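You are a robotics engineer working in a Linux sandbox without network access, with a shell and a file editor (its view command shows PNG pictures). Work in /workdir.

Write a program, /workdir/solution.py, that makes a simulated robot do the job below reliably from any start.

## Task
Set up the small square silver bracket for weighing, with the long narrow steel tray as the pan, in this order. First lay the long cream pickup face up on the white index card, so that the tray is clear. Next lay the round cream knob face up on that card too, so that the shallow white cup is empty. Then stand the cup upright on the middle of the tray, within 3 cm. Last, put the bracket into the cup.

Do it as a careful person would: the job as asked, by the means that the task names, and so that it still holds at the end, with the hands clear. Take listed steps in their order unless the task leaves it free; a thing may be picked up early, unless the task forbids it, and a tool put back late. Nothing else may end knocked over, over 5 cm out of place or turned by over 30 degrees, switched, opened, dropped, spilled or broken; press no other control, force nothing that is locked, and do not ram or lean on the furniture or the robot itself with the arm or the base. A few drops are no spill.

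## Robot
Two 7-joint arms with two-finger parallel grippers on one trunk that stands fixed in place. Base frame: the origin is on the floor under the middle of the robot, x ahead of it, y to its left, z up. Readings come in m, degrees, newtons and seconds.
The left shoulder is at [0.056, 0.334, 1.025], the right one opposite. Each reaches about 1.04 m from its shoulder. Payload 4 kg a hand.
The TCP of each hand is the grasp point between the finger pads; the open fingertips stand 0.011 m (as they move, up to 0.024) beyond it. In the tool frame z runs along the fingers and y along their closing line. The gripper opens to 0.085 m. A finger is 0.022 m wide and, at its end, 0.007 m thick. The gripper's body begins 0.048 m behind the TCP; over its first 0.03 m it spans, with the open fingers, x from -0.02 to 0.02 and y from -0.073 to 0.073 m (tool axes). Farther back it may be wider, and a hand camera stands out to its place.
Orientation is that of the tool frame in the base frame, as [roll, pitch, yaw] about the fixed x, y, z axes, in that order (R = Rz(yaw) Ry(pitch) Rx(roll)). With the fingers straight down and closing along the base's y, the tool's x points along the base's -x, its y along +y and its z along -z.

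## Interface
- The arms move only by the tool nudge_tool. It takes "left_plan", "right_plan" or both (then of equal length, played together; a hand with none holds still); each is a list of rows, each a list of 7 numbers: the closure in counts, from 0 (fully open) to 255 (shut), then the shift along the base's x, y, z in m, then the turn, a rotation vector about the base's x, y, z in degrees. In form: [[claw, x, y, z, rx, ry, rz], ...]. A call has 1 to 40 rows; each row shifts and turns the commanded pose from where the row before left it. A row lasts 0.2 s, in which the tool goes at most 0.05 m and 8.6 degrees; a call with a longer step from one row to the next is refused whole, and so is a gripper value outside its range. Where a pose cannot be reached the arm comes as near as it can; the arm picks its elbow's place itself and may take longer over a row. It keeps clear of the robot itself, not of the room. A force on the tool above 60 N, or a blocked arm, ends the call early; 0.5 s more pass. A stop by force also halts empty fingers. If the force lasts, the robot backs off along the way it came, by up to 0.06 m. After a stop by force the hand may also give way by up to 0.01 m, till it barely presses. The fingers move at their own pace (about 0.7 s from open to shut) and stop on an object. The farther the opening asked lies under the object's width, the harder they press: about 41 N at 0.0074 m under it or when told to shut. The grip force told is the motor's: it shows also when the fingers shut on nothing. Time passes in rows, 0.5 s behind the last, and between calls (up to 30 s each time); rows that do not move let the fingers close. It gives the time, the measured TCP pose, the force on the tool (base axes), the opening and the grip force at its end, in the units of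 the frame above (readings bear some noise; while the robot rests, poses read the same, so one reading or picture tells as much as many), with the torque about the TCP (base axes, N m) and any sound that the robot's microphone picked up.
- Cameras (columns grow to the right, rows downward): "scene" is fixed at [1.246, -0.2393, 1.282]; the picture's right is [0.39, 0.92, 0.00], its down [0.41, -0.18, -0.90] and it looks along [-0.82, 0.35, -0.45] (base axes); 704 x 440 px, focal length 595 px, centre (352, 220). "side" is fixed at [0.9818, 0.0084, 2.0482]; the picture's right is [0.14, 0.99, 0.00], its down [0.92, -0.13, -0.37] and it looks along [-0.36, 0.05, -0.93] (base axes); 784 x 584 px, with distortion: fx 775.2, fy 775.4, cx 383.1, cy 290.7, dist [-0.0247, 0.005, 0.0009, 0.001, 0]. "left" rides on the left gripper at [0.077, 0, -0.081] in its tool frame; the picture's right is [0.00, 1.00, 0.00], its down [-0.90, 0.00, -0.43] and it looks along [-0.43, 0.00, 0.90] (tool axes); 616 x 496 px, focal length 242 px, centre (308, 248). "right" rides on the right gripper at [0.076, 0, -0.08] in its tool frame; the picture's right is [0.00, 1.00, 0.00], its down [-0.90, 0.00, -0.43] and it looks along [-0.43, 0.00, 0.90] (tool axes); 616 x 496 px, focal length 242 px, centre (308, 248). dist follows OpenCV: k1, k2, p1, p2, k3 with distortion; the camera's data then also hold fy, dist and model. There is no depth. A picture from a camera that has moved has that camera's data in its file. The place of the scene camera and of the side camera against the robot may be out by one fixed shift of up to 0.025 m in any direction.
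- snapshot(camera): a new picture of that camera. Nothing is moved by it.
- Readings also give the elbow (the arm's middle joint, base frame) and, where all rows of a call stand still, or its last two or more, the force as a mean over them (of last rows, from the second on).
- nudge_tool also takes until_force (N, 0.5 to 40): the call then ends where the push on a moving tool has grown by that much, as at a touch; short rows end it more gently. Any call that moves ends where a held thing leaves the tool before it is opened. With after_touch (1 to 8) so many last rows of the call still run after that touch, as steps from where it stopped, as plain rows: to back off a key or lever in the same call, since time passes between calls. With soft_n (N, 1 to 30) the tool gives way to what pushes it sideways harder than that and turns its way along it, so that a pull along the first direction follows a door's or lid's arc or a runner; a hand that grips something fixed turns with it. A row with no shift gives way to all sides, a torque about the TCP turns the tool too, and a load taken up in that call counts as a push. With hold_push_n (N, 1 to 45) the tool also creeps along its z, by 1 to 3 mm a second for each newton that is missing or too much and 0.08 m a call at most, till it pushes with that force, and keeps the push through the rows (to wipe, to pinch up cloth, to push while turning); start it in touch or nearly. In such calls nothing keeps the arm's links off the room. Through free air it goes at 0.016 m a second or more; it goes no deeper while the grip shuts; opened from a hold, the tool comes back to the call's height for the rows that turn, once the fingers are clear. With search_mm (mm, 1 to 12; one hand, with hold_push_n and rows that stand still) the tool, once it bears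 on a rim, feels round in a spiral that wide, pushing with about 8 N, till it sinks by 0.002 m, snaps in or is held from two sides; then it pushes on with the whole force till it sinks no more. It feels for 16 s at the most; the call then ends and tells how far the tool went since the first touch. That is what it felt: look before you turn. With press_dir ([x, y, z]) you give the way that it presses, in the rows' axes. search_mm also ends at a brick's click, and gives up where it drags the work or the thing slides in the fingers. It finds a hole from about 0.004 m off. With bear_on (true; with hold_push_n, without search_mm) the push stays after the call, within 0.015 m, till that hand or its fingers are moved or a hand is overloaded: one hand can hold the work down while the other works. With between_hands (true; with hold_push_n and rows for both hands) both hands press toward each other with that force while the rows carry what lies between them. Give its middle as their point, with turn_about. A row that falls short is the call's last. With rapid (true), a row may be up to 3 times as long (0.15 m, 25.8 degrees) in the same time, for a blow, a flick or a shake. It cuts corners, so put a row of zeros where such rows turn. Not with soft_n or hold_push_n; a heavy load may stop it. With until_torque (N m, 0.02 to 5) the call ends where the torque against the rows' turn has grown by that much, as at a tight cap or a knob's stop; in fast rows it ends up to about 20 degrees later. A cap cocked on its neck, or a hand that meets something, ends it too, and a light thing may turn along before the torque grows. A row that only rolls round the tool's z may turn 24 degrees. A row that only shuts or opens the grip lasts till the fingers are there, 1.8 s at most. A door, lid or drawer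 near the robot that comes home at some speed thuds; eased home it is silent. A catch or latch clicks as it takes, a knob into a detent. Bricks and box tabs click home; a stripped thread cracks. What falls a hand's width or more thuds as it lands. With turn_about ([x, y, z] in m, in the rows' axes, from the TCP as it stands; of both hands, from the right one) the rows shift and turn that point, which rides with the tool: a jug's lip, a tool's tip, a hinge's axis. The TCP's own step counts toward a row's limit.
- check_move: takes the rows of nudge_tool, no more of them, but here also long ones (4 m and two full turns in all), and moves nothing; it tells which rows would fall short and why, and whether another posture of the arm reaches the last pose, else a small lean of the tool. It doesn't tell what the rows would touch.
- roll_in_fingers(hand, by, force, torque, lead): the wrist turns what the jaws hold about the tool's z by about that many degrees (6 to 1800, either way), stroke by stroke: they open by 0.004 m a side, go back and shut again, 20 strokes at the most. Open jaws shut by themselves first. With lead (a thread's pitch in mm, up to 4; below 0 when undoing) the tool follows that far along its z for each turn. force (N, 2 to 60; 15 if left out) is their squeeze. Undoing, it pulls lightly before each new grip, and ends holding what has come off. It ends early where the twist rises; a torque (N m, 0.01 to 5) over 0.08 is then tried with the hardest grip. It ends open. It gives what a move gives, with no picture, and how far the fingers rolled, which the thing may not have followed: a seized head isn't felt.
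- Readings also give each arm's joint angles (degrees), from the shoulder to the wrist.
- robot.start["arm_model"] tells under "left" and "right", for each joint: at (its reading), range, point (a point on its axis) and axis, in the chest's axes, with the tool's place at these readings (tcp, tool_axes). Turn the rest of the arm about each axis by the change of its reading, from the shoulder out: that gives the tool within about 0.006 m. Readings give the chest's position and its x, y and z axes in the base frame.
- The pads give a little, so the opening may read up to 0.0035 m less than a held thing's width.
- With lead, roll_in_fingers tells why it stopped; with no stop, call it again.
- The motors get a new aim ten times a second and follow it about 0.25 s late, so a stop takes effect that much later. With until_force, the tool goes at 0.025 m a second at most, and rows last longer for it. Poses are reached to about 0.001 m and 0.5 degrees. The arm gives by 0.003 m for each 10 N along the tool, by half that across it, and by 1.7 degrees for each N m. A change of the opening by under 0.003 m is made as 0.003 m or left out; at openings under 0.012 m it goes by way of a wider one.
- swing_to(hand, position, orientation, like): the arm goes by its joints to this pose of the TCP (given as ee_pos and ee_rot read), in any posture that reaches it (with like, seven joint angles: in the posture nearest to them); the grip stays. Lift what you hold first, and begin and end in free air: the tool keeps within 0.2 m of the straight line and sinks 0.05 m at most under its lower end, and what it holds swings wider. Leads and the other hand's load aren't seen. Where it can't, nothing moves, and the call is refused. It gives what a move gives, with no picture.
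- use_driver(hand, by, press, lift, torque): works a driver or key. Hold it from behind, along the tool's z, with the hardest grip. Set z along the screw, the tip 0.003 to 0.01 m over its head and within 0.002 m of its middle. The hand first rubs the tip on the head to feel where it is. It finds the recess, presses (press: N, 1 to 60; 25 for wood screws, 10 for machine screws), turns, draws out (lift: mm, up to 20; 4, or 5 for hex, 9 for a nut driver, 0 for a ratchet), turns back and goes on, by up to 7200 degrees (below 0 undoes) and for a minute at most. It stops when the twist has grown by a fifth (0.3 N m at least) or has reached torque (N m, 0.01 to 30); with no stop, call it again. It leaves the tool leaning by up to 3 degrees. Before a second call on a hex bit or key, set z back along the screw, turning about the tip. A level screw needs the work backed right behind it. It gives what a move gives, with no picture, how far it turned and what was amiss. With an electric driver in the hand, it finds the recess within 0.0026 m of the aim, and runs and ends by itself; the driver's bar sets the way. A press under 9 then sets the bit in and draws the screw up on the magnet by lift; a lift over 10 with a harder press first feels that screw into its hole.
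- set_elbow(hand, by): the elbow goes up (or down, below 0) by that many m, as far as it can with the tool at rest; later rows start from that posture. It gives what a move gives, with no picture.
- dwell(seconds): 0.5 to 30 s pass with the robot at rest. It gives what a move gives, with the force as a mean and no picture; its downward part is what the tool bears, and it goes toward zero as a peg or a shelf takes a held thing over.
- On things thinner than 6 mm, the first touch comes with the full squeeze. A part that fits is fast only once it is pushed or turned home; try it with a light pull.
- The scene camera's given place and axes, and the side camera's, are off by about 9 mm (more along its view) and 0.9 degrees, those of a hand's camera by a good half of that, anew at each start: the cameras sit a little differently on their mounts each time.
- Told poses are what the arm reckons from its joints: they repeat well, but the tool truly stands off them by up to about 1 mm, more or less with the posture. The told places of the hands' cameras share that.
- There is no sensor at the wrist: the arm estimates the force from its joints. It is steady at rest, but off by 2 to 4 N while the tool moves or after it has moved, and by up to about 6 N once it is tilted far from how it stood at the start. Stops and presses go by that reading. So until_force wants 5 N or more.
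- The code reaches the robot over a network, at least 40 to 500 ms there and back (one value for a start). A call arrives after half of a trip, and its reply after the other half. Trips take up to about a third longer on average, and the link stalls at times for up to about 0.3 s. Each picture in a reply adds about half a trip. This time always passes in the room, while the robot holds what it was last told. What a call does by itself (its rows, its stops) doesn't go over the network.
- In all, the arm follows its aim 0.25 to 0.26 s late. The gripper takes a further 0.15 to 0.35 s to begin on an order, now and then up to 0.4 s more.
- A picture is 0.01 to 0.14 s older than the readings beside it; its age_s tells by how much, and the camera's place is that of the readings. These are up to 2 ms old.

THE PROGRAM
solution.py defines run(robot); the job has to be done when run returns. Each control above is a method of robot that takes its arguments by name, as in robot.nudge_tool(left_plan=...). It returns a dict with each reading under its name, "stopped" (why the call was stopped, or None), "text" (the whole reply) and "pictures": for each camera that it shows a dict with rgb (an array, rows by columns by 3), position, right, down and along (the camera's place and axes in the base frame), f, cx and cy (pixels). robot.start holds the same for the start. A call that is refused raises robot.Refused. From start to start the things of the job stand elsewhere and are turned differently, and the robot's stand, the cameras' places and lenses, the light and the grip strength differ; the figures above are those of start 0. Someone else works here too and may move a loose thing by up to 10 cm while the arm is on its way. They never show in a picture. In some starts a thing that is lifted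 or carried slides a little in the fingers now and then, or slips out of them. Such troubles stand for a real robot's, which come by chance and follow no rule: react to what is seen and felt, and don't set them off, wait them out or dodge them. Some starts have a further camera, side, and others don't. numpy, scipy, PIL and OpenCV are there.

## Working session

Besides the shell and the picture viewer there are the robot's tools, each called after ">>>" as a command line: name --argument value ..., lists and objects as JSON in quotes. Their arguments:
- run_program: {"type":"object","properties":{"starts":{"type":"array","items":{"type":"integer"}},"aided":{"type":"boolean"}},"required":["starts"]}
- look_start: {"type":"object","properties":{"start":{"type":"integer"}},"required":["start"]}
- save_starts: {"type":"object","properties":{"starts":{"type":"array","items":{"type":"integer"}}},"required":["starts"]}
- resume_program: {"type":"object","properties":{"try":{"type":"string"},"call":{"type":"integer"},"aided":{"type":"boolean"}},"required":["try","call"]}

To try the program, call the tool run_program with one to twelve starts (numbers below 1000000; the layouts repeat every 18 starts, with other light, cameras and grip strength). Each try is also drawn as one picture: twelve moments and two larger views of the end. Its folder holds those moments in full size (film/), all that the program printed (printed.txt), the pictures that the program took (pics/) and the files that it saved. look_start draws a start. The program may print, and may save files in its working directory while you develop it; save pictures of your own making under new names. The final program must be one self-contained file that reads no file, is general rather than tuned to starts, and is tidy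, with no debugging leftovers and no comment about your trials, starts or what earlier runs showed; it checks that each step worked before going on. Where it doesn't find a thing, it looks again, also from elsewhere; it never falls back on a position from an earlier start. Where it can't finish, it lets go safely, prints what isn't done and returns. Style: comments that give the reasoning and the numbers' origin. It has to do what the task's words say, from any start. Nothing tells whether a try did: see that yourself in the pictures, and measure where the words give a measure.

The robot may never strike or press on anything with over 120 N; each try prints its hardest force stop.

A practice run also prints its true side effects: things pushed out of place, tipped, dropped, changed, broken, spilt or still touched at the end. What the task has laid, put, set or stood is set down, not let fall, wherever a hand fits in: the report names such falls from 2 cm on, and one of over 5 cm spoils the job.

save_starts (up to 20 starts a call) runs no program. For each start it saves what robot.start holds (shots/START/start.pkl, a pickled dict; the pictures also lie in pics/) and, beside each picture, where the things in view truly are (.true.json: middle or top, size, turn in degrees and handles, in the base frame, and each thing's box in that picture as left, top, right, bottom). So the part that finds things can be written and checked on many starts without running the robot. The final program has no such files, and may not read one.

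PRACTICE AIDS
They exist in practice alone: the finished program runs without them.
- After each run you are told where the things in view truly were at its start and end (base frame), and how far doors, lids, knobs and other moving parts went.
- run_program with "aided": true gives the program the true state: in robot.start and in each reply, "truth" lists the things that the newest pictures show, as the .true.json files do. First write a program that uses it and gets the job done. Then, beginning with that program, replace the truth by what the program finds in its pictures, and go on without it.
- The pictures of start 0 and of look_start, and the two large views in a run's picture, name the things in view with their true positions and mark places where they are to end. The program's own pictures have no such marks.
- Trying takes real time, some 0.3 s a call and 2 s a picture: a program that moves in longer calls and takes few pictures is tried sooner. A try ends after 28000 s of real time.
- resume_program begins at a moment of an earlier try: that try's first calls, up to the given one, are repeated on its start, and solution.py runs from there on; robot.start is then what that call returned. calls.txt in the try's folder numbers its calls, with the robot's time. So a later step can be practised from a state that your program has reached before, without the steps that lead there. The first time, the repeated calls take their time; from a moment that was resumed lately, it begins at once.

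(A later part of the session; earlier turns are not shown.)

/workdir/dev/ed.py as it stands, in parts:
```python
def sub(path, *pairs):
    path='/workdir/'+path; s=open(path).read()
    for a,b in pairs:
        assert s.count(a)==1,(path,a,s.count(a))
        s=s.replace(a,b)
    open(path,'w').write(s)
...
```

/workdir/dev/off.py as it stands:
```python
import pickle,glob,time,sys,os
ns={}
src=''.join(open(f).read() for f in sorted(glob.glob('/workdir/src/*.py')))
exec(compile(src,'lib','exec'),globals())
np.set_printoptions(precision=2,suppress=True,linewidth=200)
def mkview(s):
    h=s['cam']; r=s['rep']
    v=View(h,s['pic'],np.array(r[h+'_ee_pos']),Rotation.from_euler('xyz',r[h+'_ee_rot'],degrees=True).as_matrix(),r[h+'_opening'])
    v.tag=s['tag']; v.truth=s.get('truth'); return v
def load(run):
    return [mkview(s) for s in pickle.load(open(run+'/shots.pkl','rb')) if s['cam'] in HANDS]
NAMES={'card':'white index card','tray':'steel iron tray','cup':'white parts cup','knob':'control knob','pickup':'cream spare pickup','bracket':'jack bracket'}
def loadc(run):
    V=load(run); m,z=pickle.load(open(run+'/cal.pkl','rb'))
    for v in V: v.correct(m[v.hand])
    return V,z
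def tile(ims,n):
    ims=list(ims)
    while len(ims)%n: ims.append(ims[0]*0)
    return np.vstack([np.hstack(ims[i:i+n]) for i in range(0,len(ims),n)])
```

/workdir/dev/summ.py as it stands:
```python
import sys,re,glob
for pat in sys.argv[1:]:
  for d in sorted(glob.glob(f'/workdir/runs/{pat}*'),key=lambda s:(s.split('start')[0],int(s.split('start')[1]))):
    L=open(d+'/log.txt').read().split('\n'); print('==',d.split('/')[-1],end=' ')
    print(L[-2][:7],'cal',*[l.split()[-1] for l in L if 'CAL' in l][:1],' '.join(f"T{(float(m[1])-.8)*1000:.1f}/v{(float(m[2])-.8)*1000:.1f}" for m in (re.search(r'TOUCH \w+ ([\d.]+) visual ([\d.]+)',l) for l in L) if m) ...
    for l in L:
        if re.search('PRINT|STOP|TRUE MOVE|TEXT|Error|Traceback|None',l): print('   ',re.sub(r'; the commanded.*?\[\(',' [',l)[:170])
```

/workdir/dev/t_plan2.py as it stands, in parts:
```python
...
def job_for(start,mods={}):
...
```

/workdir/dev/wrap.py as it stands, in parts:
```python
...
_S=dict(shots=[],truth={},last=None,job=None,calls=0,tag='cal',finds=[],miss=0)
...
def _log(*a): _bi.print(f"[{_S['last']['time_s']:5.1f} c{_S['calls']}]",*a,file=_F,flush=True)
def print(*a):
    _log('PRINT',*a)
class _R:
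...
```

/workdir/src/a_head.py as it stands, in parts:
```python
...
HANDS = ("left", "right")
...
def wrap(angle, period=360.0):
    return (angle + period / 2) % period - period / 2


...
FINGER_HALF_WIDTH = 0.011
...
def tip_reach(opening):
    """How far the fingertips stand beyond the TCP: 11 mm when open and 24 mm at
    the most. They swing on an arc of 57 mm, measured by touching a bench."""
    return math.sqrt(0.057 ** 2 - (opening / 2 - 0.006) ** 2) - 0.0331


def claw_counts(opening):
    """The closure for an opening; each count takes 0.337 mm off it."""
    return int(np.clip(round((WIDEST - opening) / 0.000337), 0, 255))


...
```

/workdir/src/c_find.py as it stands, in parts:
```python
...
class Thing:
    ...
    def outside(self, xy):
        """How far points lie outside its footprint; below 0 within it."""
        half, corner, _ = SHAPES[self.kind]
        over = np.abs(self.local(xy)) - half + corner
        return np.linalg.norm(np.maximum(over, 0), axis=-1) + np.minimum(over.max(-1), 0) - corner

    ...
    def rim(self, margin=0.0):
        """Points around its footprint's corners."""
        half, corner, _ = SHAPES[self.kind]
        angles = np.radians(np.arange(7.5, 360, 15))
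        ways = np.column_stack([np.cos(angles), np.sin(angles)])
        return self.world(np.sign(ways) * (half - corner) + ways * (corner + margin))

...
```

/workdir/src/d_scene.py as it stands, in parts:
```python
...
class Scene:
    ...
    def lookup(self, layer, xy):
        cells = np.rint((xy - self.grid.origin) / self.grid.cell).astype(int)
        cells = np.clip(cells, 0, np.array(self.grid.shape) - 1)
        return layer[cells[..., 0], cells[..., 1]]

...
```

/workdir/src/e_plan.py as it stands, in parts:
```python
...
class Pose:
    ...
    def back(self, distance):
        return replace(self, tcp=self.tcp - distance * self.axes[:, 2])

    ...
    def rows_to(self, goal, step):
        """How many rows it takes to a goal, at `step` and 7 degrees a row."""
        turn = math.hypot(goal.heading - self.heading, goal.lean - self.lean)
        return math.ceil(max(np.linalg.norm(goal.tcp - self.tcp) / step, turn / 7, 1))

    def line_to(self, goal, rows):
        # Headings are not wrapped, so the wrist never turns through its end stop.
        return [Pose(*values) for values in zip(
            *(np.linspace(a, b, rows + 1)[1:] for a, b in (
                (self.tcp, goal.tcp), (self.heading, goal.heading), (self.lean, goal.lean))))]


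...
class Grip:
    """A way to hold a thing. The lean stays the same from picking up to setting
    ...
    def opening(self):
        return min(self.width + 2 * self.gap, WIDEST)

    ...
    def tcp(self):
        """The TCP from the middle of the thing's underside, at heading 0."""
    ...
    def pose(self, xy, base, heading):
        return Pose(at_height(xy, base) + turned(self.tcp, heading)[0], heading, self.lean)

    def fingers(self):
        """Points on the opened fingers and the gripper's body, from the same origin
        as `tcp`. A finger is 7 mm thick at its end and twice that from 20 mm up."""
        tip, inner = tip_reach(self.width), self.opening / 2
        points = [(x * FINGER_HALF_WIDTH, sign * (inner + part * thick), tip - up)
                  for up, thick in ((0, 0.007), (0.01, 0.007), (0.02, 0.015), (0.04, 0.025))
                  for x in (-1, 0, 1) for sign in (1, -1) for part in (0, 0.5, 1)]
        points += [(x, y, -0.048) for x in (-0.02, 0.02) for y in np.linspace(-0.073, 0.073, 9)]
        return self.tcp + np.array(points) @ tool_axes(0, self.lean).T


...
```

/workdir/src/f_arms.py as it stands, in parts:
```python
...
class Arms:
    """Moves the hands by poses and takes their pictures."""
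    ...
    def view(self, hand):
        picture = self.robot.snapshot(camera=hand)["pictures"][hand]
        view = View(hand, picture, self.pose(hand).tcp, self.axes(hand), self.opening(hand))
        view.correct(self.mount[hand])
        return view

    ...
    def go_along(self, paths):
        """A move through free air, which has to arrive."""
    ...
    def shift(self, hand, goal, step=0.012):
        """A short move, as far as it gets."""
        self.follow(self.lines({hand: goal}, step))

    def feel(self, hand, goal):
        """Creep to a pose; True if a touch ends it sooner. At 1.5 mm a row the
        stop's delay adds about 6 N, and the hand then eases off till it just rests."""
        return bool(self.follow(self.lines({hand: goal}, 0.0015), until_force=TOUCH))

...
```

```bash
cd /workdir && cat dev/ed.py && cat dev/build.py && cat dev/t_plan2.py && python3 - <<'E'
exec(open('dev/ed.py').read())
sub('src/e_plan.py',('''        """Points on the opened fingers and the gripper's body, from the same origin
        as `tcp`. A finger is 7 mm thick at its end and twice that from 20 mm up."""
        tip, inner = tip_reach(self.width), self.opening / 2
        points = [(x * FINGER_HALF_WIDTH, sign * (inner + part * thick), tip - up)
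                  for up, thick in ((0, 0.007), (0.01, 0.007), (0.02, 0.015), (0.04, 0.025))
                  for x in (-1, 0, 1) for sign in (1, -1) for part in (0, 0.5, 1)]
''','''        """Points on the gripper's body and in the space that the fingers sweep as they
        close, from the same origin as `tcp`. A finger is 7 mm thick at its end and
        twice that from 20 mm up."""
        tip = tip_reach(self.width)
        points = [(x * FINGER_HALF_WIDTH, sign * y, tip - up)
                  for up, thick in ((0, 0.007), (0.01, 0.007), (0.02, 0.015), (0.04, 0.025))
                  for y in np.linspace(self.width / 2, self.opening / 2 + thick, 5)
                  for x in (-1, 0, 1) for sign in (1, -1)]
'''))
E
python3 dev/build.py dev && time python3 dev/t_plan2.py | tail -40
```

```text
def sub(path, *pairs):
    path='/workdir/'+path; s=open(path).read()
    for a,b in pairs:
        assert s.count(a)==1,(path,a,s.count(a))
        s=s.replace(a,b)
    open(path,'w').write(s)
def between(path,a,b):
    s=open('/workdir/'+path).read(); i=s.index(a); return s[i:s.index(b,i)]
import glob,sys
s=''.join(open(f).read() for f in sorted(glob.glob('/workdir/src/*.py')))
for a in sys.argv[1:]: s+=open(f'/workdir/dev/{ {"dev":"wrap"}.get(a,a)}.py').read()
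compile(s,'solution.py','exec'); open('/workdir/solution.py','w').write(s)
exec(open('/workdir/dev/off.py').read())
import json
class RB: Refused=KeyError
def job_for(start,mods={}):
    rb=RB(); rb.start=pickle.load(open(f'/workdir/shots/{start}/start.pkl','rb'))
    T={}
    for f in glob.glob(f'/workdir/shots/{start}/pics/*.true.json'):
        d=json.load(open(f)); d=d if isinstance(d,list) else d.get('things',d)
        for t in d:
            if 'centre' in t: T[t['name']]=t
    c=T[NAMES['card']]['centre']
    T.setdefault(NAMES['tray'],dict(centre=[c[0],c[1]+0.27],yaw=-90))
    for k in('cup','knob'): T.setdefault(NAMES[k],dict(centre=[c[0]+0.02,c[1]+0.52],yaw=-90))
    j=Job(rb); j.scene.bench=0.8; j.scene.missing=set()
    for k,n in NAMES.items():
        t=T[n]; j.scene.things[k]=Thing(k,np.array(t['centre'][:2])+mods.get(k,0),t['yaw'],0.804 if k in('knob','pickup') else 0.8)
    P=j.scene.grid.points; tr=T[NAMES['tray']]['centre']; cd=T[NAMES['card']]['centre']
    bat=np.linalg.norm(P-[cd[0]+0.1,cd[1]+0.018],axis=2)-0.028
    j.scene.bare=np.maximum(np.minimum(np.minimum(P[...,0]-tr[0]+0.075,tr[0]+0.23-P[...,0]),bat),0)
    j.scene.off_clutter=j.scene.bare.copy()
    return j
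def sim(j):
    out=[]
    for k in STEPS:
        for _ in range(3):
            t=time.time(); p,final=j.planner.best(j.scene.things[k],j.spots(k)); t=time.time()-t
            if p is None: out.append(f'{k}:NONE'); break
            g=p.grip
            out.append(f"{k[:2]}{'' if final else '>'} {p.hand[0]} l{g.lean} t{g.toe*1000:.0f} y{g.yaw:.0f} c{p.cost:.1f}"+(f' {t:.0f}s' if t>2 else ''))
            j.scene.things[k]=Thing(k,p.spot.xy,p.place_heading+g.yaw,p.spot.base)
            if final: break
    return ' | '.join(out)
if __name__=='__main__':
    for s in range(18): print(s,sim(job_for(s)))
    r=job_for(0).reach['left']; print(r.length,r.hand_length)
    d=np.array([0.1,0])
    for s in (8,17):
        for m in ({'tray':d,'pickup':d},{'card':d},{'cup':d,'knob':d},{'bracket':d}): print(s,list(m),sim(job_for(s,m)))
0 pi r l10 t5 y90 c4.0 | kn l l15 t3 y0 c1.4 | cu l l0 t11 y0 c0.0 | br l l15 t1 y0 c0.8
1 pi r l20 t4 y0 c2.4 | kn l l20 t3 y0 c2.3 | cu l l0 t11 y0 c0.0 | br l l15 t1 y90 c1.0
2 pi r l0 t4 y0 c0.9 | kn r l25 t3 y0 c2.9 | cu l l5 t11 y0 c0.1 | br r l15 t1 y0 c0.8
3 pi r l15 t4 y0 c1.5 | kn l l10 t3 y0 c1.1 | cu l l0 t11 y0 c0.0 | br r l15 t1 y0 c1.0
4 pi r l5 t4 y0 c1.3 | kn l l10 t3 y0 c1.1 | cu l l0 t11 y0 c0.0 | br r l15 t1 y0 c1.0
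5 pi l l25 t9 y0 c5.2 | kn l l25 t3 y0 c2.5 | cu l l0 t11 y0 c0.0 | br r l20 t1 y0 c1.6
6 pi r l20 t9 y0 c3.6 | kn l l20 t3 y0 c2.4 | cu l l0 t11 y0 c0.0 | br r l15 t1 y90 c1.6
7 pi r l15 t4 y0 c1.6 | kn l l15 t3 y0 c1.4 | cu l l0 t11 y0 c0.0 | br r l20 t1 y90 c2.2
8 pi r l20 t5 y90 c4.0 | kn l l25 t3 y0 c2.5 | cu l l10 t11 y0 c0.3 | br l l30 t1 y0 c2.4
9 pi r l5 t9 y0 c2.6 | kn l l25 t3 y0 c3.4 | cu l l5 t11 y0 c0.1 | br r l15 t1 y90 c1.0
10 pi r l15 t4 y0 c1.3 | kn l l15 t3 y0 c1.6 | cu l l0 t11 y0 c0.0 | br l l20 t1 y0 c1.4
11 pi r l0 t4 y0 c0.8 | kn l l20 t3 y0 c2.4 | cu l l0 t11 y0 c0.0 | br r l20 t1 y0 c1.2
12 pi r l15 t4 y0 c1.8 | kn r l15 t3 y0 c1.2 | cu l l0 t11 y0 c0.1 | br r l15 t1 y0 c0.9
13 pi r l10 t9 y0 c2.7 | kn l l5 t3 y0 c0.8 | cu l l0 t11 y0 c0.0 | br l l15 t1 y0 c0.9
14 pi r l15 t4 y0 c1.8 | kn l l20 t3 y0 c2.4 | cu l l5 t11 y0 c0.1 | br r l20 t1 y90 c1.4
15 pi r l20 t5 y90 c4.1 | kn l l15 t3 y0 c1.4 | cu l l0 t11 y0 c0.0 | br l l15 t1 y90 c1.0
16 pi r l0 t9 y0 c2.4 | kn l l5 t3 y0 c0.7 | cu l l0 t11 y0 c0.0 | br l l15 t1 y0 c0.9
17 pi l l20 t5 y90 c4.8 | kn l l25 t3 y0 c2.2 | cu l l0 t11 y0 c0.0 | br l l15 t1 y0 c2.8
0.7353482220240386 0.30950161550466904
8 ['tray', 'pickup'] pi r l35 t5 y90 c6.4 | kn l l25 t3 y0 c2.5 | cu l l25 t11 y0 c1.6 | br l l30 t1 y0 c13.4 2s
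8 ['card'] pi r l20 t5 y90 c6.3 | kn> l l25 t3 y0 c2.0 7s | kn r l25 t3 y0 c3.8 | cu l l10 t11 y0 c0.3 | br l l30 t1 y0 c2.4
8 ['cup', 'knob'] pi r l20 t5 y90 c4.0 | kn l l25 t3 y0 c2.5 | cu l l20 t11 y0 c1.4 | br l l30 t1 y0 c2.4
8 ['bracket'] pi r l20 t5 y90 c4.0 | kn l l25 t3 y0 c2.5 | cu l l10 t11 y0 c0.3 | br l l40 t1 y-20 c9.3
17 ['tray', 'pickup'] pi l l20 t5 y90 c4.8 | kn l l25 t3 y0 c2.2 | cu l l15 t11 y0 c0.6 | br l l20 t1 y0 c3.2
17 ['card'] pi l l35 t5 y90 c8.2 | kn> l l15 t3 y0 c1.0 4s | kn r l20 t3 y0 c3.1 | cu l l0 t11 y0 c0.0 | br l l15 t1 y0 c2.8
17 ['cup', 'knob'] pi l l20 t5 y90 c4.8 | kn l l25 t3 y0 c2.2 | cu l l15 t11 y0 c0.6 | br l l15 t1 y0 c2.8
17 ['bracket'] pi l l20 t5 y90 c4.8 | kn l l25 t3 y0 c2.2 | cu l l0 t11 y0 c0.0 | br l l20 t1 y0 c1.2
real	0m30.711s
user	0m30.272s
sys	0m0.217s
```

```bash
cd /workdir && cat > dev/t_plan3.py <<'E'
exec(open('/workdir/dev/t_plan2.py').read().split("if __name__")[0])
import sys
if len(sys.argv)<2:
    for s in range(18):
        j=job_for(s); T=j.scene.things; tr=T['tray']
        print(s,np.round(tr.xy,3),'pick',np.round(T['pickup'].xy-tr.xy,3),round(wrap(T['pickup'].yaw-90,180)),'br',np.round(T['bracket'].xy-tr.xy,3))
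E
python3 dev/t_plan3.py
```

```text
0 [0.66 0.08] pick [ 0.01 -0.03] 23 br [0.08 0.03]
1 [0.66 0.03] pick [0.  0.1] 1 br [0.11 0.04]
2 [ 0.66 -0.02] pick [ 0.   -0.08] 0 br [ 0.1  -0.18]
3 [0.56 0.03] pick [0.   0.04] -18 br [ 0.12 -0.18]
4 [0.6  0.08] pick [ 0.   -0.01] 27 br [ 0.04 -0.37]
5 [0.7  0.13] pick [-0.01 -0.04] 17 br [ 0.03 -0.37]
6 [0.66 0.03] pick [-0.01  0.1 ] -3 br [ 0.07 -0.3 ]
7 [0.66 0.08] pick [0. 0.] 3 br [ 0.15 -0.21]
8 [0.76 0.08] pick [ 0.   -0.08] 0 br [0.1  0.06]
9 [0.7  0.03] pick [-0.   -0.09] -25 br [ 0.08 -0.36]
10 [0.66 0.08] pick [ 0.   -0.02] -29 br [0.12 0.05]
11 [0.66 0.03] pick [ 0.   -0.08] 0 br [ 0.16 -0.27]
12 [ 0.6  -0.07] pick [-0.   -0.06] 28 br [ 0.09 -0.11]
13 [0.6  0.13] pick [-0.01 -0.01] 9 br [0.16 0.01]
14 [0.7  0.08] pick [ 0.   -0.08] 0 br [ 0.03 -0.36]
15 [0.66 0.08] pick [0.01 0.05] 0 br [0.09 0.02]
16 [0.56 0.08] pick [-0.02 -0.08] -8 br [0.14 0.07]
17 [0.7  0.13] pick [0.01 0.1 ] -6 br [-0.06 -0.2 ]
```

>>> resume_program --try "013_start21" --call 87 --aided true

```text
start 21: the program ran to its end; ended at 525 s after 145 calls; force stops 0; side effects: none; picture: runs/023_start21/film.png
truly, at the start (base frame, m): cream spare pickup middle [0.558, 0.066, 0.811], turned -108.0 degrees; white index card middle [0.555, -0.24, 0.8], turned -90.0 degrees; control knob middle [0.575, 0.28, 0.81], turned -90.0 degrees; white parts cup middle [0.575, 0.28, 0.815], turned -90.0 degrees; steel iron tray top [0.555, 0.03, 0.804], turned -90.0 degrees; jack bracket middle [0.676, -0.15, 0.802], turned 79.0 degrees; steel iron tray middle [0.555, 0.03, 0.806], turned -90.0 degrees; nine volt battery middle [0.655, -0.222, 0.808], turned -90.0 degrees
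truly, at the end (base frame, m): cream spare pickup middle [0.568, -0.232, 0.808], turned -90.0 degrees; white index card middle [0.555, -0.24, 0.8], turned -90.0 degrees; control knob middle [0.536, -0.204, 0.806], turned -102.0 degrees; white parts cup middle [0.554, 0.027, 0.827], turned -78.0 degrees; steel iron tray top [0.555, 0.03, 0.804], turned -90.0 degrees; jack bracket middle [0.554, 0.027, 0.818], turned 148.0 degrees; nine volt battery middle [0.655, -0.222, 0.808], turned -90.0 degrees; rubber stamp middle [0.8, -0.46, 0.839], turned -90.0 degrees; ink pad lid middle [0.785, -0.565, 0.814], turned to -0.0 degrees (shut 0.0, open 115.0); black ink pad middle [0.787, -0.565, 0.806], turned -90.0 degrees; first tuning peg middle [0.849, 0.385, 0.833], turned to 0.0 degrees (shut 0.0, open 360.0); second tuning peg middle [0.849, 0.351, 0.833], turned to 0.0 degrees (shut 0.0, open 360.0)
truly, parts that move: third tuning peg turns from 0 (shut) to 360 (open) degrees: 0 at the start, 0 to 0 on the way, 0 at the end; third string post turns from 0 (shut) to 360 (open) degrees: 0 at the start, 0 to 0 on the way, 0 at the end; second tuning peg turns from 0 (shut) to 360 (open) degrees: 0 at the start, 0 to 0 on the way, 0 at the end; second string post turns from 0 (shut) to 360 (open) degrees: 0 at the start, 0 to 0 on the way, 0 at the end; first tuning peg turns from 0 (shut) to 360 (open) degrees: 0 at the start, 0 to 0 on the way, 0 at the end; first string post turns from 0 (shut) to 360 (open) degrees: 0 at the start, 0 to 0 on the way, 0 at the end; sixth string post turns from 0 (shut) to 360 (open) degrees: -0 at the start, -0 to -0 on the way, -0 at the end; ink pad lid turns from 0 (shut) to 115 (open) degrees: -0 at the start, -0 to -0 on the way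, -0 at the end
```

```bash
cd /workdir && python3 dev/summ.py 023 && cat >> dev/t_plan3.py <<'E'
else:
    rng=np.random.default_rng(int(sys.argv[1])); worst=[]
    for n in range(int(sys.argv[2])):
        j=job_for(0); T=j.scene.things
        tx=rng.choice([.555,.605,.655,.705,.755]); ty=rng.choice([-.07,-.02,.03,.08,.13])
        d=np.array([tx,ty])-T['tray'].xy
        for k in T: T[k]=replace(T[k],xy=T[k].xy+d)
        tr=T['tray']; P=j.scene.grid.points; cd=T['card'].xy
        bat=np.linalg.norm(P-[cd[0]+0.1,cd[1]+0.018],axis=2)-0.028
        j.scene.bare=np.maximum(np.minimum(np.minimum(P[...,0]-tx+0.09,tx+0.23-P[...,0]),bat),0); j.scene.off_clutter=j.scene.bare.copy()
        while True:
            p=replace(T['pickup'],xy=tr.xy+rng.uniform([-.02,-.11],[.02,.11]),yaw=90+rng.uniform(-30,30))
            if tr.outside(p.rim()).max()<-0.006: break
        T['pickup']=p
        while True:
            b=replace(T['bracket'],xy=tr.xy+rng.uniform([-.07,-.4],[.17,.3]),yaw=rng.uniform(0,180))
            if min(T[k].outside(b.rim()).min() for k in('tray','cup','card'))>0.012 and j.scene.lookup(j.scene.bare,b.xy)>0.025: break
        T['bracket']=b
        desc=f"{tx} {ty} p{np.round(p.xy-tr.xy,3).tolist()} {p.yaw-90:.0f} b{np.round(b.xy-tr.xy,2).tolist()} {b.yaw:.0f}"
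        r=sim(j); import re
        if 'NONE' in r or '>' in r or max(map(float,re.findall(r' c([\d.]+)',r)))>6: print(desc,r,flush=True)
E
(timeout 550 python3 dev/t_plan3.py 1 120 > /tmp/p1.txt &) ; timeout 550 python3 dev/t_plan3.py 2 120 > /tmp/p2.txt; sleep 5; cat /tmp/p1.txt /tmp/p2.txt
```

```text
== 023_start21 [525.3  cal 1598 T0.2/v-1.3 T0.3/v-1.3 | cu:0,-3,-7t4 br:1,0,0t180
    [224.2 c22]    find#11/12 bracket None
    [273.0 c31]    find#11/12 bracket None
    [295.4 c38]    find#15/4 bracket None
    [319.6 c41]    find#16/1 bracket None
    [322.0 c43] PRINT(aside) cup
    [346.6 c56] PRINT(aside) bracket
    [414.6 c92]    STOP: stopped in row 3 (left hand): the held thing left the tool [[0.6373, -0.0828, 0.8271], [0.6, 0.6, 1.9])]
    [414.6 c92] PRINT Looking again: the bracket is not squarely between the fingers
    [444.6 c110]    STOP: stopped in row 3 (right hand): the held thing left the tool [[0.6365, -0.0874, 0.8276], [0.2, 0.8, -0.6])]
    [444.6 c110] PRINT Looking again: the bracket is not squarely between the fingers
    [504.6 c141]    find#47/4 bracket None
    [525.3 c145] PRINT All four steps are done.
0.755 -0.02 p[-0.006, -0.025] -16 b[-0.06, 0.14] 171 pi r l20 t9 y0 c4.1 | kn> l l30 t3 y0 c2.9 3s | kn r l30 t3 y0 c2.8 | cu l l20 t11 y0 c1.0 | br l l20 t1 y0 c1.7
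0.755 0.13 p[0.005, 0.003] -8 b[0.07, 0.0] 178 pi l l30 t5 y90 c6.1 | kn l l30 t3 y0 c3.4 | cu l l10 t11 y0 c0.3 | br l l20 t1 y0 c1.6
0.755 0.13 p[-0.008, 0.028] -9 b[0.12, -0.3] 83 pi l l30 t5 y90 c6.1 | kn l l30 t3 y0 c3.4 | cu l l10 t11 y0 c0.3 | br r l30 t1 y90 c4.5
0.755 0.08 p[0.007, 0.07] -13 b[0.09, 0.1] 180 pi l l35 t5 y90 c7.4 | kn l l35 t3 y0 c4.4 3s | cu l l10 t11 y0 c0.3 | br l l25 t1 y0 c1.7
0.755 0.03 p[-0.011, 0.089] -13 b[0.17, -0.19] 48 pi r l35 t9 y0 c6.2 | kn l l35 t9 y0 c8.2 3s | cu l l15 t11 y0 c0.6 | br r l45 t1 y0 c5.8
0.755 -0.07 p[0.009, -0.109] 10 b[0.15, 0.1] 41 pi r l10 t5 y90 c14.3 | kn r l35 t3 y0 c4.1 3s | cu l l20 t11 y0 c1.4 | br r l45 t1 y0 c5.9
0.755 0.03 p[0.004, 0.09] -12 b[0.07, 0.08] 77 pi r l40 t9 y0 c7.3 | kn l l35 t3 y0 c3.9 | cu l l15 t11 y0 c0.6 | br l l25 t1 y90 c1.8
0.755 0.03 p[-0.009, 0.101] -18 b[0.1, 0.08] 1 pi r l35 t9 y0 c5.9 | kn l l35 t9 y0 c8.2 4s | cu l l15 t11 y0 c0.6 | br l l30 t1 y0 c2.4
0.755 -0.02 p[0.004, 0.05] -19 b[0.06, -0.29] 78 pi r l30 t4 y0 c3.7 | kn l l35 t3 y0 c6.3 3s | cu l l20 t11 y0 c1.0 | br r l15 t1 y90 c3.1
0.755 -0.02 p[-0.009, -0.032] -12 b[-0.05, 0.26] 106 pi r l20 t9 y0 c4.2 | kn> l l30 t3 y0 c2.9 3s | kn r l30 t3 y0 c2.8 | cu l l20 t11 y0 c1.0 | br l l20 t1 y90 c1.4
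0.755 0.08 p[-0.001, 0.071] -1 b[0.17, 0.24] 39 pi l l35 t4 y0 c6.6 | kn l l35 t3 y0 c4.1 3s | cu l l10 t11 y0 c0.3 | br l l45 t1 y0 c5.8
0.755 0.03 p[0.01, 0.084] 1 b[0.17, 0.18] 169 pi r l35 t5 y90 c6.1 | kn l l30 t3 y0 c3.9 | cu l l15 t11 y0 c0.6 | br l l35 t1 y0 c3.2
```

```bash
cd /workdir && grep -v "find#.*/\(4\|12\|18\) " runs/023_start21/log.txt | cut -c1-200 | sed -n '17,80p'; cat dev/crop.py | head -30
```

```text
[346.6 c56]    find#20/1  cup [0.6955 0.0987] -35 b0.8003 sc0.84 seen1.00 | err [-0.5  0.7] dz0.3 yaw0 tilt0
[346.6 c56] PRINT(aside) bracket
[351.4 c58]    find#21/1  bracket [ 0.5733 -0.0198] 15 b0.8043 sc0.73 seen0.99 | err [-0.7  1.2] dz0.3 yaw-1 tilt163
[354.6 c61]    find#22/1  bracket [ 0.5732 -0.0199] 16 b0.8043 sc0.87 seen1.00 | err [-0.8  1.1] dz0.3 yaw0 tilt163
[359.6 c62]    feel True above goal 9.0 [-0.5, 1.2, 1.5]
[362.7 c64]    grip 0.0212 29.6 [ 0.5637 -0.0226  0.8307]
[362.7 c64]    route 25 x 0.564 0.717 0.647
[369.0 c65]    grip 0.0212 29.9 [ 0.6454 -0.0872  0.8331]
[370.6 c66]    feel False above goal -0.7 [-0.5, -0.5, 1.6]
[376.4 c70]    find#23/1  bracket [ 0.6353 -0.081 ] -34 b0.8003 sc0.90 seen1.00 | err [-0.7 -0. ] dz0.3 yaw1 tilt180
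[376.4 c70] PLAN True ('left', 'cup', 'lean', 0, 'toe', 0.011, 'yaw', 0.0, 'gap', 0.008, 'ahead', 0.0, 'h', -35, 0, array([0.5536, 0.031 ]), 0.05)
[378.4 c72]    find#24/1  cup [0.6953 0.0993] 0 b0.8003 sc0.82 seen1.00 | err [-0.7  1.3] dz0.3 yaw0 tilt0
[381.9 c75]    find#25/1  cup [0.6954 0.0984] 0 b0.8003 sc0.76 seen0.73 | err [-0.6  0.4] dz0.3 yaw0 tilt0
[387.0 c76]    feel False above goal -0.4 [-0.6, 0.3, 1.6]
[388.9 c77]    grip 0.0043 27.5 [0.6706 0.0612 0.8372]
[388.9 c77]    route 12 x 0.671 0.671 0.554
[392.4 c78]    grip 0.0043 26.5 [ 0.5527 -0.0121  0.8598]
[392.4 c79]    INHAND cup [ 0.1 -2.9 -7. ] tilt 4 yaw 
[392.4 c79]    find#26/1  tray [0.5547 0.0306] 90 b0.8003 sc0.79 seen0.47 | err [-0.3  0.6] dz0.3 yaw-0 tilt0
[396.8 c80]    feel True above goal 5.0 [0.3, -0.7, 1.4]
[402.6 c84]    find#27/1  cup [0.5534 0.0279] 0 b0.8123 sc0.72 seen1.00 | err [-0.6  0.9] dz0.3 yaw0 tilt0
[402.6 c84] PLAN True ('left', 'bracket', 'lean', 15, 'toe', 0.0008, 'yaw', 0, 'gap', 0.008, 'ahead', 0, 'h', -34, -32, array([0.5534, 0.0279]), 0.81)
[404.9 c86]    find#28/1  bracket [ 0.6351 -0.0808] -35 b0.8003 sc0.90 seen1.00 | err [-0.9  0.2] dz0.3 yaw0 tilt180
[408.1 c89]    find#29/1  bracket [ 0.6352 -0.0809] -36 b0.8003 sc0.91 seen1.00 | err [-0.8  0.1] dz0.3 yaw-1 tilt180
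[412.4 c90]    feel True above goal 9.3 [-1.7, -0.5, 1.1]
[414.6 c92]    STOP: stopped in row 3 (left hand): the held thing left the tool; the commanded pose is now the  [([0.6373, -0.0828, 0.8271], [0.6, 0.6, 1.9])]
[414.6 c92]    grip 0.0121 0.1 [ 0.6373 -0.0828  0.8271]
[414.6 c92] PRINT Looking again: the bracket is not squarely between the fingers
[424.8 c101] PLAN True ('right', 'bracket', 'lean', 15, 'toe', 0.0008, 'yaw', 0, 'gap', 0.008, 'ahead', 0, 'h', -35, 36, array([0.5521, 0.028 ]), 0.97)
[434.1 c104]    find#34/1  bracket [ 0.6332 -0.0859] 145 b0.8003 sc0.88 seen1.00 | err [-0.8  0.1] dz0.3 yaw1 tilt180
[437.5 c107]    find#35/1  bracket [ 0.6332 -0.0859] 144 b0.8003 sc0.90 seen1.00 | err [-0.8  0.1] dz0.3 yaw0 tilt180
[441.9 c108]    feel True above goal 9.3 [1.1, -0.1, 0.6]
[444.6 c110]    STOP: stopped in row 3 (right hand): the held thing left the tool; the commanded pose is now the [([0.6365, -0.0874, 0.8276], [0.2, 0.8, -0.6])]
[444.6 c110]    grip 0.0144 0.1 [ 0.6365 -0.0874  0.8276]
[444.6 c110] PRINT Looking again: the bracket is not squarely between the fingers
[456.4 c119] PLAN True ('left', 'bracket', 'lean', 25, 'toe', 0.0008, 'yaw', 0, 'gap', 0.008, 'ahead', 0, 'h', -36, -32, array([0.5518, 0.028 ]), 1.66)
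[473.7 c122]    find#40/1  bracket [ 0.6321 -0.0847] 144 b0.8003 sc0.83 seen1.00 | err [-1.9  1.3] dz0.3 yaw-0 tilt180
[477.1 c125]    find#41/1  bracket [ 0.6325 -0.0848] 145 b0.8003 sc0.89 seen1.00 | err [-1.5  1.2] dz0.3 yaw1 tilt180
[481.7 c126]    feel True above goal 8.6 [0.4, 0.0, 0.6]
[484.7 c128]    grip 0.0203 24.0 [ 0.6323 -0.0844  0.8262]
[484.7 c128]    route 13 x 0.632 0.632 0.551
[488.9 c129]    grip 0.0203 23.4 [0.5514 0.0283 0.8756]
[488.9 c130]    INHAND bracket [ 1.  -0.3  0.3] tilt 180 yaw 0
[488.9 c130]    find#42/1  cup [0.5522 0.0281] 0 b0.8123 sc0.80 seen0.50 | err [-1.8  1.1] dz0.3 yaw0 tilt0
[494.3 c131]    feel False above goal -1.0 [-0.2, 0.1, 2.0]
[500.1 c135]    find#43/1  bracket [0.5526 0.028 ] -31 b0.8163 sc0.69 seen1.00 | err [-1.4  1. ] dz0.3 yaw1 tilt180
[521.9 c144]    find#48/1  bracket [0.5524 0.0281] -33 b0.8163 sc0.71 seen1.00 | err [-1.6  1.1] dz0.3 yaw-1 tilt180
[525.3 c145] PRINT All four steps are done.
# crop.py kind:run#idx ... -> rectified crops with the true outline
exec(open('/workdir/dev/off.py').read())
ims=[]; C={}
for a in sys.argv[2:]:
    k,rest=a.split(':'); run,i=rest.split('#'); run='/workdir/runs/'+run.replace('s','_start',1)
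    if run not in C: C.clear(); C[run]=loadc(run)
    V,z=C[run]; v=V[int(i)]; T=v.truth[NAMES[k]]
    half={'tray':0.19,'card':0.09,'cup':0.07,'pickup':0.06}.get(k,0.04)
    g=Grid(T['centre'][:2],half,half/150); im,val=v.from_above(g,T['foot_top_z'][1],v.rgb)
    im=(im*(0.4+0.6*val[...,None])).astype(np.uint8)[:301,:301,::-1][::-1,::-1].copy(); cv2.putText(im,a,(3,14),0,0.5,(0,0,255),1); ims.append(im)
cv2.imwrite('/workdir/pics/show.png',tile(ims,int(sys.argv[1])))
```

```bash
cd /workdir && cat dev/x_br3.py; python3 dev/crop.py 4 bracket:023s21#28 bracket:023s21#29 bracket:023s21#35 bracket:020s21#23 2>&1 | tail -3; grep -n "find#.*bracket" runs/020_start21/log.txt | cut -c1-100; sed -n '/^1[6-9][0-9] /p' runs/023_start21/calls.txt | head -14
```

```text
def run(robot):
    robot=_R(robot); A=Arms(robot); hand='right'; rng=np.random.default_rng(0)
    A.claw[hand]=claw_counts(0.04)
    A.view(hand)
    for lean,yaw,sq in ((5,90,3),(15,90,8),(15,90,3),(25,90,8),(25,90,3),(5,0,8),(5,0,3),(15,0,3),(40,90,3),(0,90,2)):
      out=[]
      for toe in (-0.0005,0.0,0.0003,0.0006,0.0009,0.0012,0.0015,0.002):
        T=_S['truth']['jack bracket']; w=0.0214 if yaw==0 else 0.024
        g=Grip('bracket',lean,w,0.0004,0.002,yaw)
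        h=0+wrap(T['yaw']-yaw,180)+rng.uniform(-2,2)
        goal=g.pose(np.array(T['centre'][:2])+[0,0.001]+rng.uniform(-0.0015,0.0015,2),0.8004,h)
        A.claw[hand]=claw_counts(g.opening)
        p=A.pose(hand); A.go_along({hand:p.line_to(goal.up(0.012),p.rows_to(goal.up(0.012),0.01))+[goal.up(0.004)]})
        A.feel(hand,goal.back(-0.008)); z0=A.pose(hand).tcp[2]
        swing=tip_reach(g.width)-tip_reach(g.opening)
        A.shift(hand,A.pose(hand).up(swing+toe)); z1=A.pose(hand).tcp[2]
        A.fingers(hand,w-sq/1000); z2=A.pose(hand).tcp[2]; ok=A.readings[hand+'_finger_force']>10
        out.append(f"{(z1-z0-swing)*1000:.1f}>{(z2-z0-swing)*1000:.1f}{'' if ok else ' FAIL'}")
        A.fingers(hand,g.opening); A.shift(hand,A.pose(hand).up(0.012)); A.view(hand)
      _log('RES',lean,yaw,sq,round(h),' | '.join(out))
7:[ 37.3 c22]    find#11/12  bracket [ 0.6748 -0.1497] 79 b0.7982 sc0.84 seen1.00 | err [-1.2  0.3] 
18:[ 84.6 c31]    find#11/12  bracket [ 0.6747 -0.1498] 78 b0.8002 sc0.83 seen1.00 | err [-1.3  0.2]
53:[198.2 c79]    find#24/1  bracket [ 0.6747 -0.1498] 78 b0.8002 sc0.89 seen1.00 | err [-1.3  0.2] 
54:[201.4 c82]    find#25/1  bracket [ 0.6746 -0.1499] 78 b0.8002 sc0.92 seen1.00 | err [-1.4  0.1] 
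62:[224.4 c92]    find#27/1  bracket [0.5513 0.0275] 38 b0.8162 sc0.77 seen0.97 | err [-0.7 -0.5] dz
68:[230.2 c98]    find#31/4  bracket [0.5515 0.0284] 37 b0.8162 sc0.59 seen1.00 | err [-0.5  0.4] dz
160 380.6 s nudge_tool
161 381.9 s nudge_tool
162 382.0 s snapshot
163 387.0 s nudge_tool
164 388.9 s nudge_tool
165 392.4 s nudge_tool
166 392.6 s snapshot
167 396.8 s nudge_tool
168 398.5 s nudge_tool
169 400.5 s nudge_tool
170 402.6 s nudge_tool
171 402.7 s snapshot
172 404.9 s nudge_tool
173 405.1 s snapshot
```

View /workdir/pics/show.png

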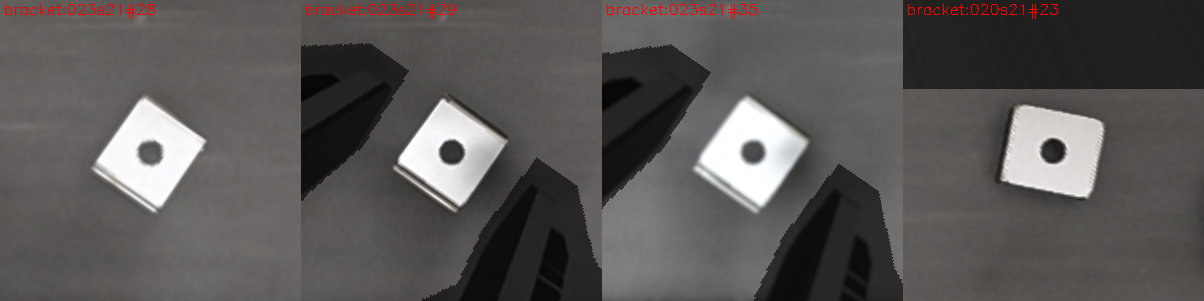

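```bash
cd /workdir && cat > dev/x_br4.py <<'E'

def run(robot):
    robot=_R(robot); A=Arms(robot); rng=np.random.default_rng(0)
    hand=min(HANDS,key=lambda h:A.pose(h).tcp[2])
    A.view(hand)
    for lean,yaw in ((15,90),(15,0),(25,90),(25,0),(35,90),(35,0),(15,70),(15,110)):
      out=[]
      for toe in (0.0002,0.0005,0.0008,0.0008,0.0008,0.0011,0.0014,0.0018):
        T=_S['truth']['jack bracket']; w=0.0214 if yaw==0 else 0.024
        g=Grip('bracket',lean,w,0.0008,0.002,yaw,gap=0.008+0.0002*abs(wrap(yaw,90)))
        h=0+wrap(T['yaw']-yaw,180)+rng.uniform(-2,2)
        goal=g.pose(np.array(T['centre'][:2])+[0,0.001]+rng.uniform(-0.0015,0.0015,2),0.8003,h)
        A.claw[hand]=claw_counts(g.opening)
        p=A.pose(hand); A.go_along({hand:p.line_to(goal.up(0.012),p.rows_to(goal.up(0.012),0.01))+[goal.up(0.004)]})
        A.feel(hand,goal.back(-0.012)); z0=A.pose(hand).tcp[2]
        swing=tip_reach(g.width)-tip_reach(g.opening)
        A.shift(hand,A.pose(hand).up(swing+toe)); z1=A.pose(hand).tcp[2]
        A.fingers(hand,w-0.008); z2=A.pose(hand).tcp[2]; ok=A.readings[hand+'_finger_force']>10 and A.opening(hand)>w-0.004
        out.append(f"{(z1-z0-swing)*1000:.1f}>{(z2-z0-swing)*1000:.1f}{'' if ok else ' FAIL'}")
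        A.fingers(hand,g.opening); A.shift(hand,A.pose(hand).up(0.012)); A.view(hand)
      _log('RES',lean,yaw,round(h),'tilt',T['tilt'],' | '.join(out))
E
python3 dev/build.py dev x_br4; sed -n '170,174p' runs/023_start21/calls.txt; head -3 runs/023_start21/calls.txt; grep -c . runs/023_start21/calls.txt; grep -h "PLAN.*bracket" runs/020*/log.txt | grep -o "'lean', [0-9]*.*'yaw', [-0-9]*" | sort | uniq -c
```

```text
170 402.6 s nudge_tool
171 402.7 s snapshot
172 404.9 s nudge_tool
173 405.1 s snapshot
174 406.9 s nudge_tool
1 9.6 s swing_to
2 18.5 s swing_to
3 19.3 s nudge_tool
232
     10 'lean', 15, 'toe', 0.0008, 'yaw', 0
      2 'lean', 15, 'toe', 0.0008, 'yaw', 90
      1 'lean', 20, 'toe', 0.0008, 'yaw', 90
```

>>> resume_program --try "023_start21" --call 173 --aided true

```text
start 21: the program crashed; ended at 979 s after 394 calls; force stops 0; side effects: none; picture: runs/024_start21/film.png
truly, at the start (base frame, m): cream spare pickup middle [0.558, 0.066, 0.811], turned -108.0 degrees; white index card middle [0.555, -0.24, 0.8], turned -90.0 degrees; control knob middle [0.575, 0.28, 0.81], turned -90.0 degrees; white parts cup middle [0.575, 0.28, 0.815], turned -90.0 degrees; steel iron tray top [0.555, 0.03, 0.804], turned -90.0 degrees; jack bracket middle [0.676, -0.15, 0.802], turned 79.0 degrees; steel iron tray middle [0.555, 0.03, 0.806], turned -90.0 degrees; nine volt battery middle [0.655, -0.222, 0.808], turned -90.0 degrees
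truly, at the end (base frame, m): cream spare pickup middle [0.568, -0.232, 0.808], turned -90.0 degrees; white index card middle [0.555, -0.24, 0.8], turned -90.0 degrees; control knob middle [0.536, -0.204, 0.806], turned -102.0 degrees; white parts cup middle [0.584, 0.03, 0.827], turned -68.0 degrees; steel iron tray top [0.585, 0.032, 0.804], turned -80.0 degrees; jack bracket middle [0.65, -0.07, 0.802], turned -170.0 degrees; steel iron tray middle [0.585, 0.032, 0.806], turned -80.0 degrees; nine volt battery middle [0.655, -0.222, 0.808], turned -90.0 degrees; red test probe middle [0.895, 0.1, 0.806], turned -90.0 degrees; maple finish sample middle [0.87, -0.28, 0.806], turned -86.0 degrees; black test probe middle [0.895, 0.18, 0.806], turned -90.0 degrees; rubber stamp middle [0.8, -0.46, 0.839], turned -90.0 degrees; red test lead middle [1.041, 0.073, 0.812]; ink pad lid middle [0.785, -0.565, 0.814], turned to -0.0 degrees (shut 0.0, open 115.0); third tuning peg middle [0.848, 0.317, 0.833], turned to 0.0 degrees (shut 0.0, open 360.0); black ink pad middle [0.787, -0.565, 0.806], turned -90.0 degrees
truly, parts that move: third tuning peg turns from 0 (shut) to 360 (open) degrees: 0 at the start, 0 to 0 on the way, 0 at the end; third string post turns from 0 (shut) to 360 (open) degrees: 0 at the start, 0 to 0 on the way, 0 at the end; second tuning peg turns from 0 (shut) to 360 (open) degrees: 0 at the start, 0 to 0 on the way, 0 at the end; second string post turns from 0 (shut) to 360 (open) degrees: 0 at the start, 0 to 0 on the way, 0 at the end; first tuning peg turns from 0 (shut) to 360 (open) degrees: 0 at the start, 0 to 0 on the way, 0 at the end; first string post turns from 0 (shut) to 360 (open) degrees: 0 at the start, 0 to 0 on the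 way, 0 at the end; sixth string post turns from 0 (shut) to 360 (open) degrees: -0 at the start, -0 to -0 on the way, -0 at the end; ink pad lid turns from 0 (shut) to 115 (open) degrees: -0 at the start, -0 to -0 on the way, -0 at the end
Traceback (most recent call last):
  File "solution.py", line 1469, in run
    p=A.pose(hand); A.go_along({hand:p.line_to(goal.up(0.012),p.rows_to(goal.up(0.012),0.01))+[goal.up(0.004)]})
                    ~~~~~~~~~~^^^^^^^^^^^^^^^^^^^^^^^^^^^^^^^^^^^^^^^^^^^^^^^^^^^^^^^^^^^^^^^^^^^^^^^^^^^^^^^^^^
  File "solution.py", line 975, in go_along
    raise Trouble(f"the {hand} hand fell short of its pose")
<run_path>.Trouble: the left hand fell short of its pose
```

```bash
cd /workdir && grep RES runs/024_start21/log.txt | cut -c1-220; grep -c "TRUE MOVE" runs/024_start21/log.txt;  grep "TRUE MOVE" runs/024_start21/log.txt | grep -v bracket | head -5 | cut -c1-160
```

```text
[486.8 c57] RES 15 90 52 tilt 180 -0.7>0.3 | -0.2>0.5 | 1.3>1.3 | 1.0>0.4 | 0.6>0.5 | 0.9>0.9 | 0.6>1.5 | 1.3>1.7
[567.0 c113] RES 15 0 -38 tilt 180 -0.2>0.1 | 0.6>1.7 FAIL | 0.7>1.6 FAIL | 0.9>1.6 FAIL | 0.8>1.3 FAIL | 1.0>1.5 FAIL | 0.6>1.8 FAIL | 2.3>1.8 FAIL
[649.0 c169] RES 25 90 48 tilt 180 -0.5>0.4 | 0.1>0.5 | 0.6>0.6 | 0.8>0.6 | 0.9>0.7 | 0.7>0.6 | 0.8>0.9 | 1.9>1.6
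[725.9 c225] RES 25 0 -41 tilt 180 0.4>1.6 FAIL | -0.2>1.8 FAIL | 0.3>1.7 FAIL | 0.2>0.3 | -0.0>0.3 | 0.8>1.6 FAIL | 0.5>1.5 FAIL | 1.6>1.6 FAIL
[807.3 c281] RES 35 90 48 tilt 180 -0.6>0.7 | 1.0>0.5 | 0.6>0.6 | 0.7>0.9 | 1.3>0.1 | 0.4>0.5 | 0.9>1.2 | 1.1>1.4
[889.5 c337] RES 35 0 -42 tilt 180 -0.6>-0.1 | -0.4>-0.0 | -0.2>1.4 FAIL | -0.9>0.1 | -0.3>-0.0 | -0.9>1.4 FAIL | -0.8>1.4 FAIL | 0.7>1.4 FAIL
[973.5 c393] RES 15 70 -63 tilt 180 -0.4>0.9 | -2.0>-0.3 | 0.9>1.7 FAIL | 0.5>0.4 FAIL | 0.5>0.5 FAIL | 0.6>1.6 FAIL | 1.7>3.6 FAIL | 1.9>3.3 FAIL
21
[943.4 c369]    TRUE MOVE white parts cup [0.556, 0.027, 0.827] -78.0 -> [0.565, 0.026, 0.827] -75.0 tilt 0
[943.4 c369]    TRUE MOVE steel iron tray [0.557, 0.03, 0.806] -89.0 -> [0.566, 0.029, 0.806] -86.0 tilt 0
[952.8 c376]    TRUE MOVE white parts cup [0.565, 0.026, 0.827] -75.0 -> [0.571, 0.026, 0.827] -73.0 tilt 0
[952.8 c376]    TRUE MOVE steel iron tray [0.566, 0.029, 0.806] -86.0 -> [0.572, 0.029, 0.806] -84.0 tilt 0
[961.5 c383]    TRUE MOVE white parts cup [0.572, 0.026, 0.827] -73.0 -> [0.578, 0.028, 0.827] -70.0 tilt 0
```

```bash
cd /workdir && sed -i 's/for lean,yaw in ((15,90),(15,0),(25,90),(25,0),(35,90),(35,0),(15,70),(15,110)):/for lean,yaw in ((15,90),(20,90),(15,0),(25,90),(15,90),(40,90),(20,70),(20,110)):/' dev/x_br4.py && python3 dev/build.py dev x_br4; grep -n "PLAN.*bracket" -A3 runs/020_start12/log.txt | cut -c1-170; grep -n "PLAN.*bracket" -A3 runs/020_start2005/log.txt | cut -c1-170
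```

```text
52:[187.6 c75] PLAN True ('right', 'bracket', 'lean', 15, 'toe', 0.0008, 'yaw', 0, 'gap', 0.008, 'ahead', 0, 'h', 53, 26, array([ 0.6099, -0.0714]), 0.88)
53-[195.1 c78]    find#24/1  bracket [ 0.6943 -0.1794] 54 b0.8007 sc0.89 seen1.00 | err [ 1.3 -1.4] dz0.7 yaw1 tilt0
54-[198.3 c81]    find#25/1  bracket [ 0.694  -0.1792] 53 b0.8007 sc0.93 seen0.99 | err [ 1.  -1.2] dz0.7 yaw-0 tilt0
55-[202.3 c82]    feel True above goal 10.0 [-0.4, -0.2, 1.6]
52:[191.3 c76] PLAN True ('right', 'bracket', 'lean', 20, 'toe', 0.0008, 'yaw', 90, 'gap', 0.008, 'ahead', 0, 'h', -13, 35, array([0.653, 0.082]), 1.36)
53-[199.2 c79]    find#24/1  bracket [ 0.8013 -0.1303] 76 b0.7997 sc0.90 seen1.00 | err [-0.7  0.7] dz-0.3 yaw-1 tilt0
54-[202.7 c82]    find#25/1  bracket [ 0.8014 -0.1302] 78 b0.7997 sc0.91 seen1.00 | err [-0.6  0.8] dz-0.3 yaw1 tilt0
55-[209.4 c83]    feel True above goal 8.9 [1.4, -0.9, 1.8]
```

>>> resume_program --try "020_start12" --call 78 --aided true

```text
start 12: the program ran to its end; ended at 794 s after 449 calls; force stops 0; side effects: none; picture: runs/025_start12/film.png
truly, at the start (base frame, m): cream spare pickup middle [0.602, -0.129, 0.811], turned 118.0 degrees; white index card middle [0.605, -0.34, 0.8], turned -90.0 degrees; control knob middle [0.625, 0.18, 0.81], turned -90.0 degrees; white parts cup middle [0.625, 0.18, 0.815], turned -90.0 degrees; steel iron tray top [0.605, -0.07, 0.804], turned -90.0 degrees; jack bracket middle [0.693, -0.178, 0.802], turned 53.0 degrees; steel iron tray middle [0.605, -0.07, 0.806], turned -90.0 degrees; nine volt battery middle [0.705, -0.322, 0.808], turned -90.0 degrees
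truly, at the end (base frame, m): cream spare pickup middle [0.62, -0.349, 0.808], turned -90.0 degrees; white index card middle [0.605, -0.34, 0.8], turned -90.0 degrees; control knob middle [0.586, -0.342, 0.806], turned -133.0 degrees; white parts cup middle [0.608, -0.07, 0.827], turned -72.0 degrees; steel iron tray top [0.605, -0.07, 0.804], turned -90.0 degrees; jack bracket middle [0.712, -0.092, 0.802], turned 40.0 degrees; steel iron tray middle [0.605, -0.07, 0.806], turned -90.0 degrees; nine volt battery middle [0.705, -0.322, 0.808], turned -90.0 degrees; red test probe middle [0.945, 0.0, 0.806], turned -90.0 degrees; black test probe middle [0.945, 0.08, 0.806], turned -90.0 degrees; maple finish sample middle [0.92, -0.38, 0.806], turned -86.0 degrees; third tuning peg middle [0.898, 0.217, 0.833], turned to 0.0 degrees (shut 0.0, open 360.0); red test lead middle [1.091, -0.027, 0.812]; second tuning peg middle [0.898, 0.251, 0.833], turned to 0.0 degrees (shut 0.0, open 360.0); first tuning peg middle [0.898, 0.285, 0.833], turned to 0.0 degrees (shut 0.0, open 360.0); control plate volume knob middle [1.11, -0.295, 0.811], turned to 0.0 degrees (shut 0.0, open 300.0)
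truly, parts that move: third tuning peg turns from 0 (shut) to 360 (open) degrees: 0 at the start, 0 to 0 on the way, 0 at the end; second tuning peg turns from 0 (shut) to 360 (open) degrees: 0 at the start, 0 to 0 on the way, 0 at the end; first tuning peg turns from 0 (shut) to 360 (open) degrees: 0 at the start, 0 to 0 on the way, 0 at the end; ink pad lid turns from 0 (shut) to 115 (open) degrees: -0 at the start, -0 to -0 on the way, -0 at the end; control plate volume knob turns from 0 (shut) to 300 (open) degrees: 0 at the start, 0 to 0 on the way, 0 at the end
```

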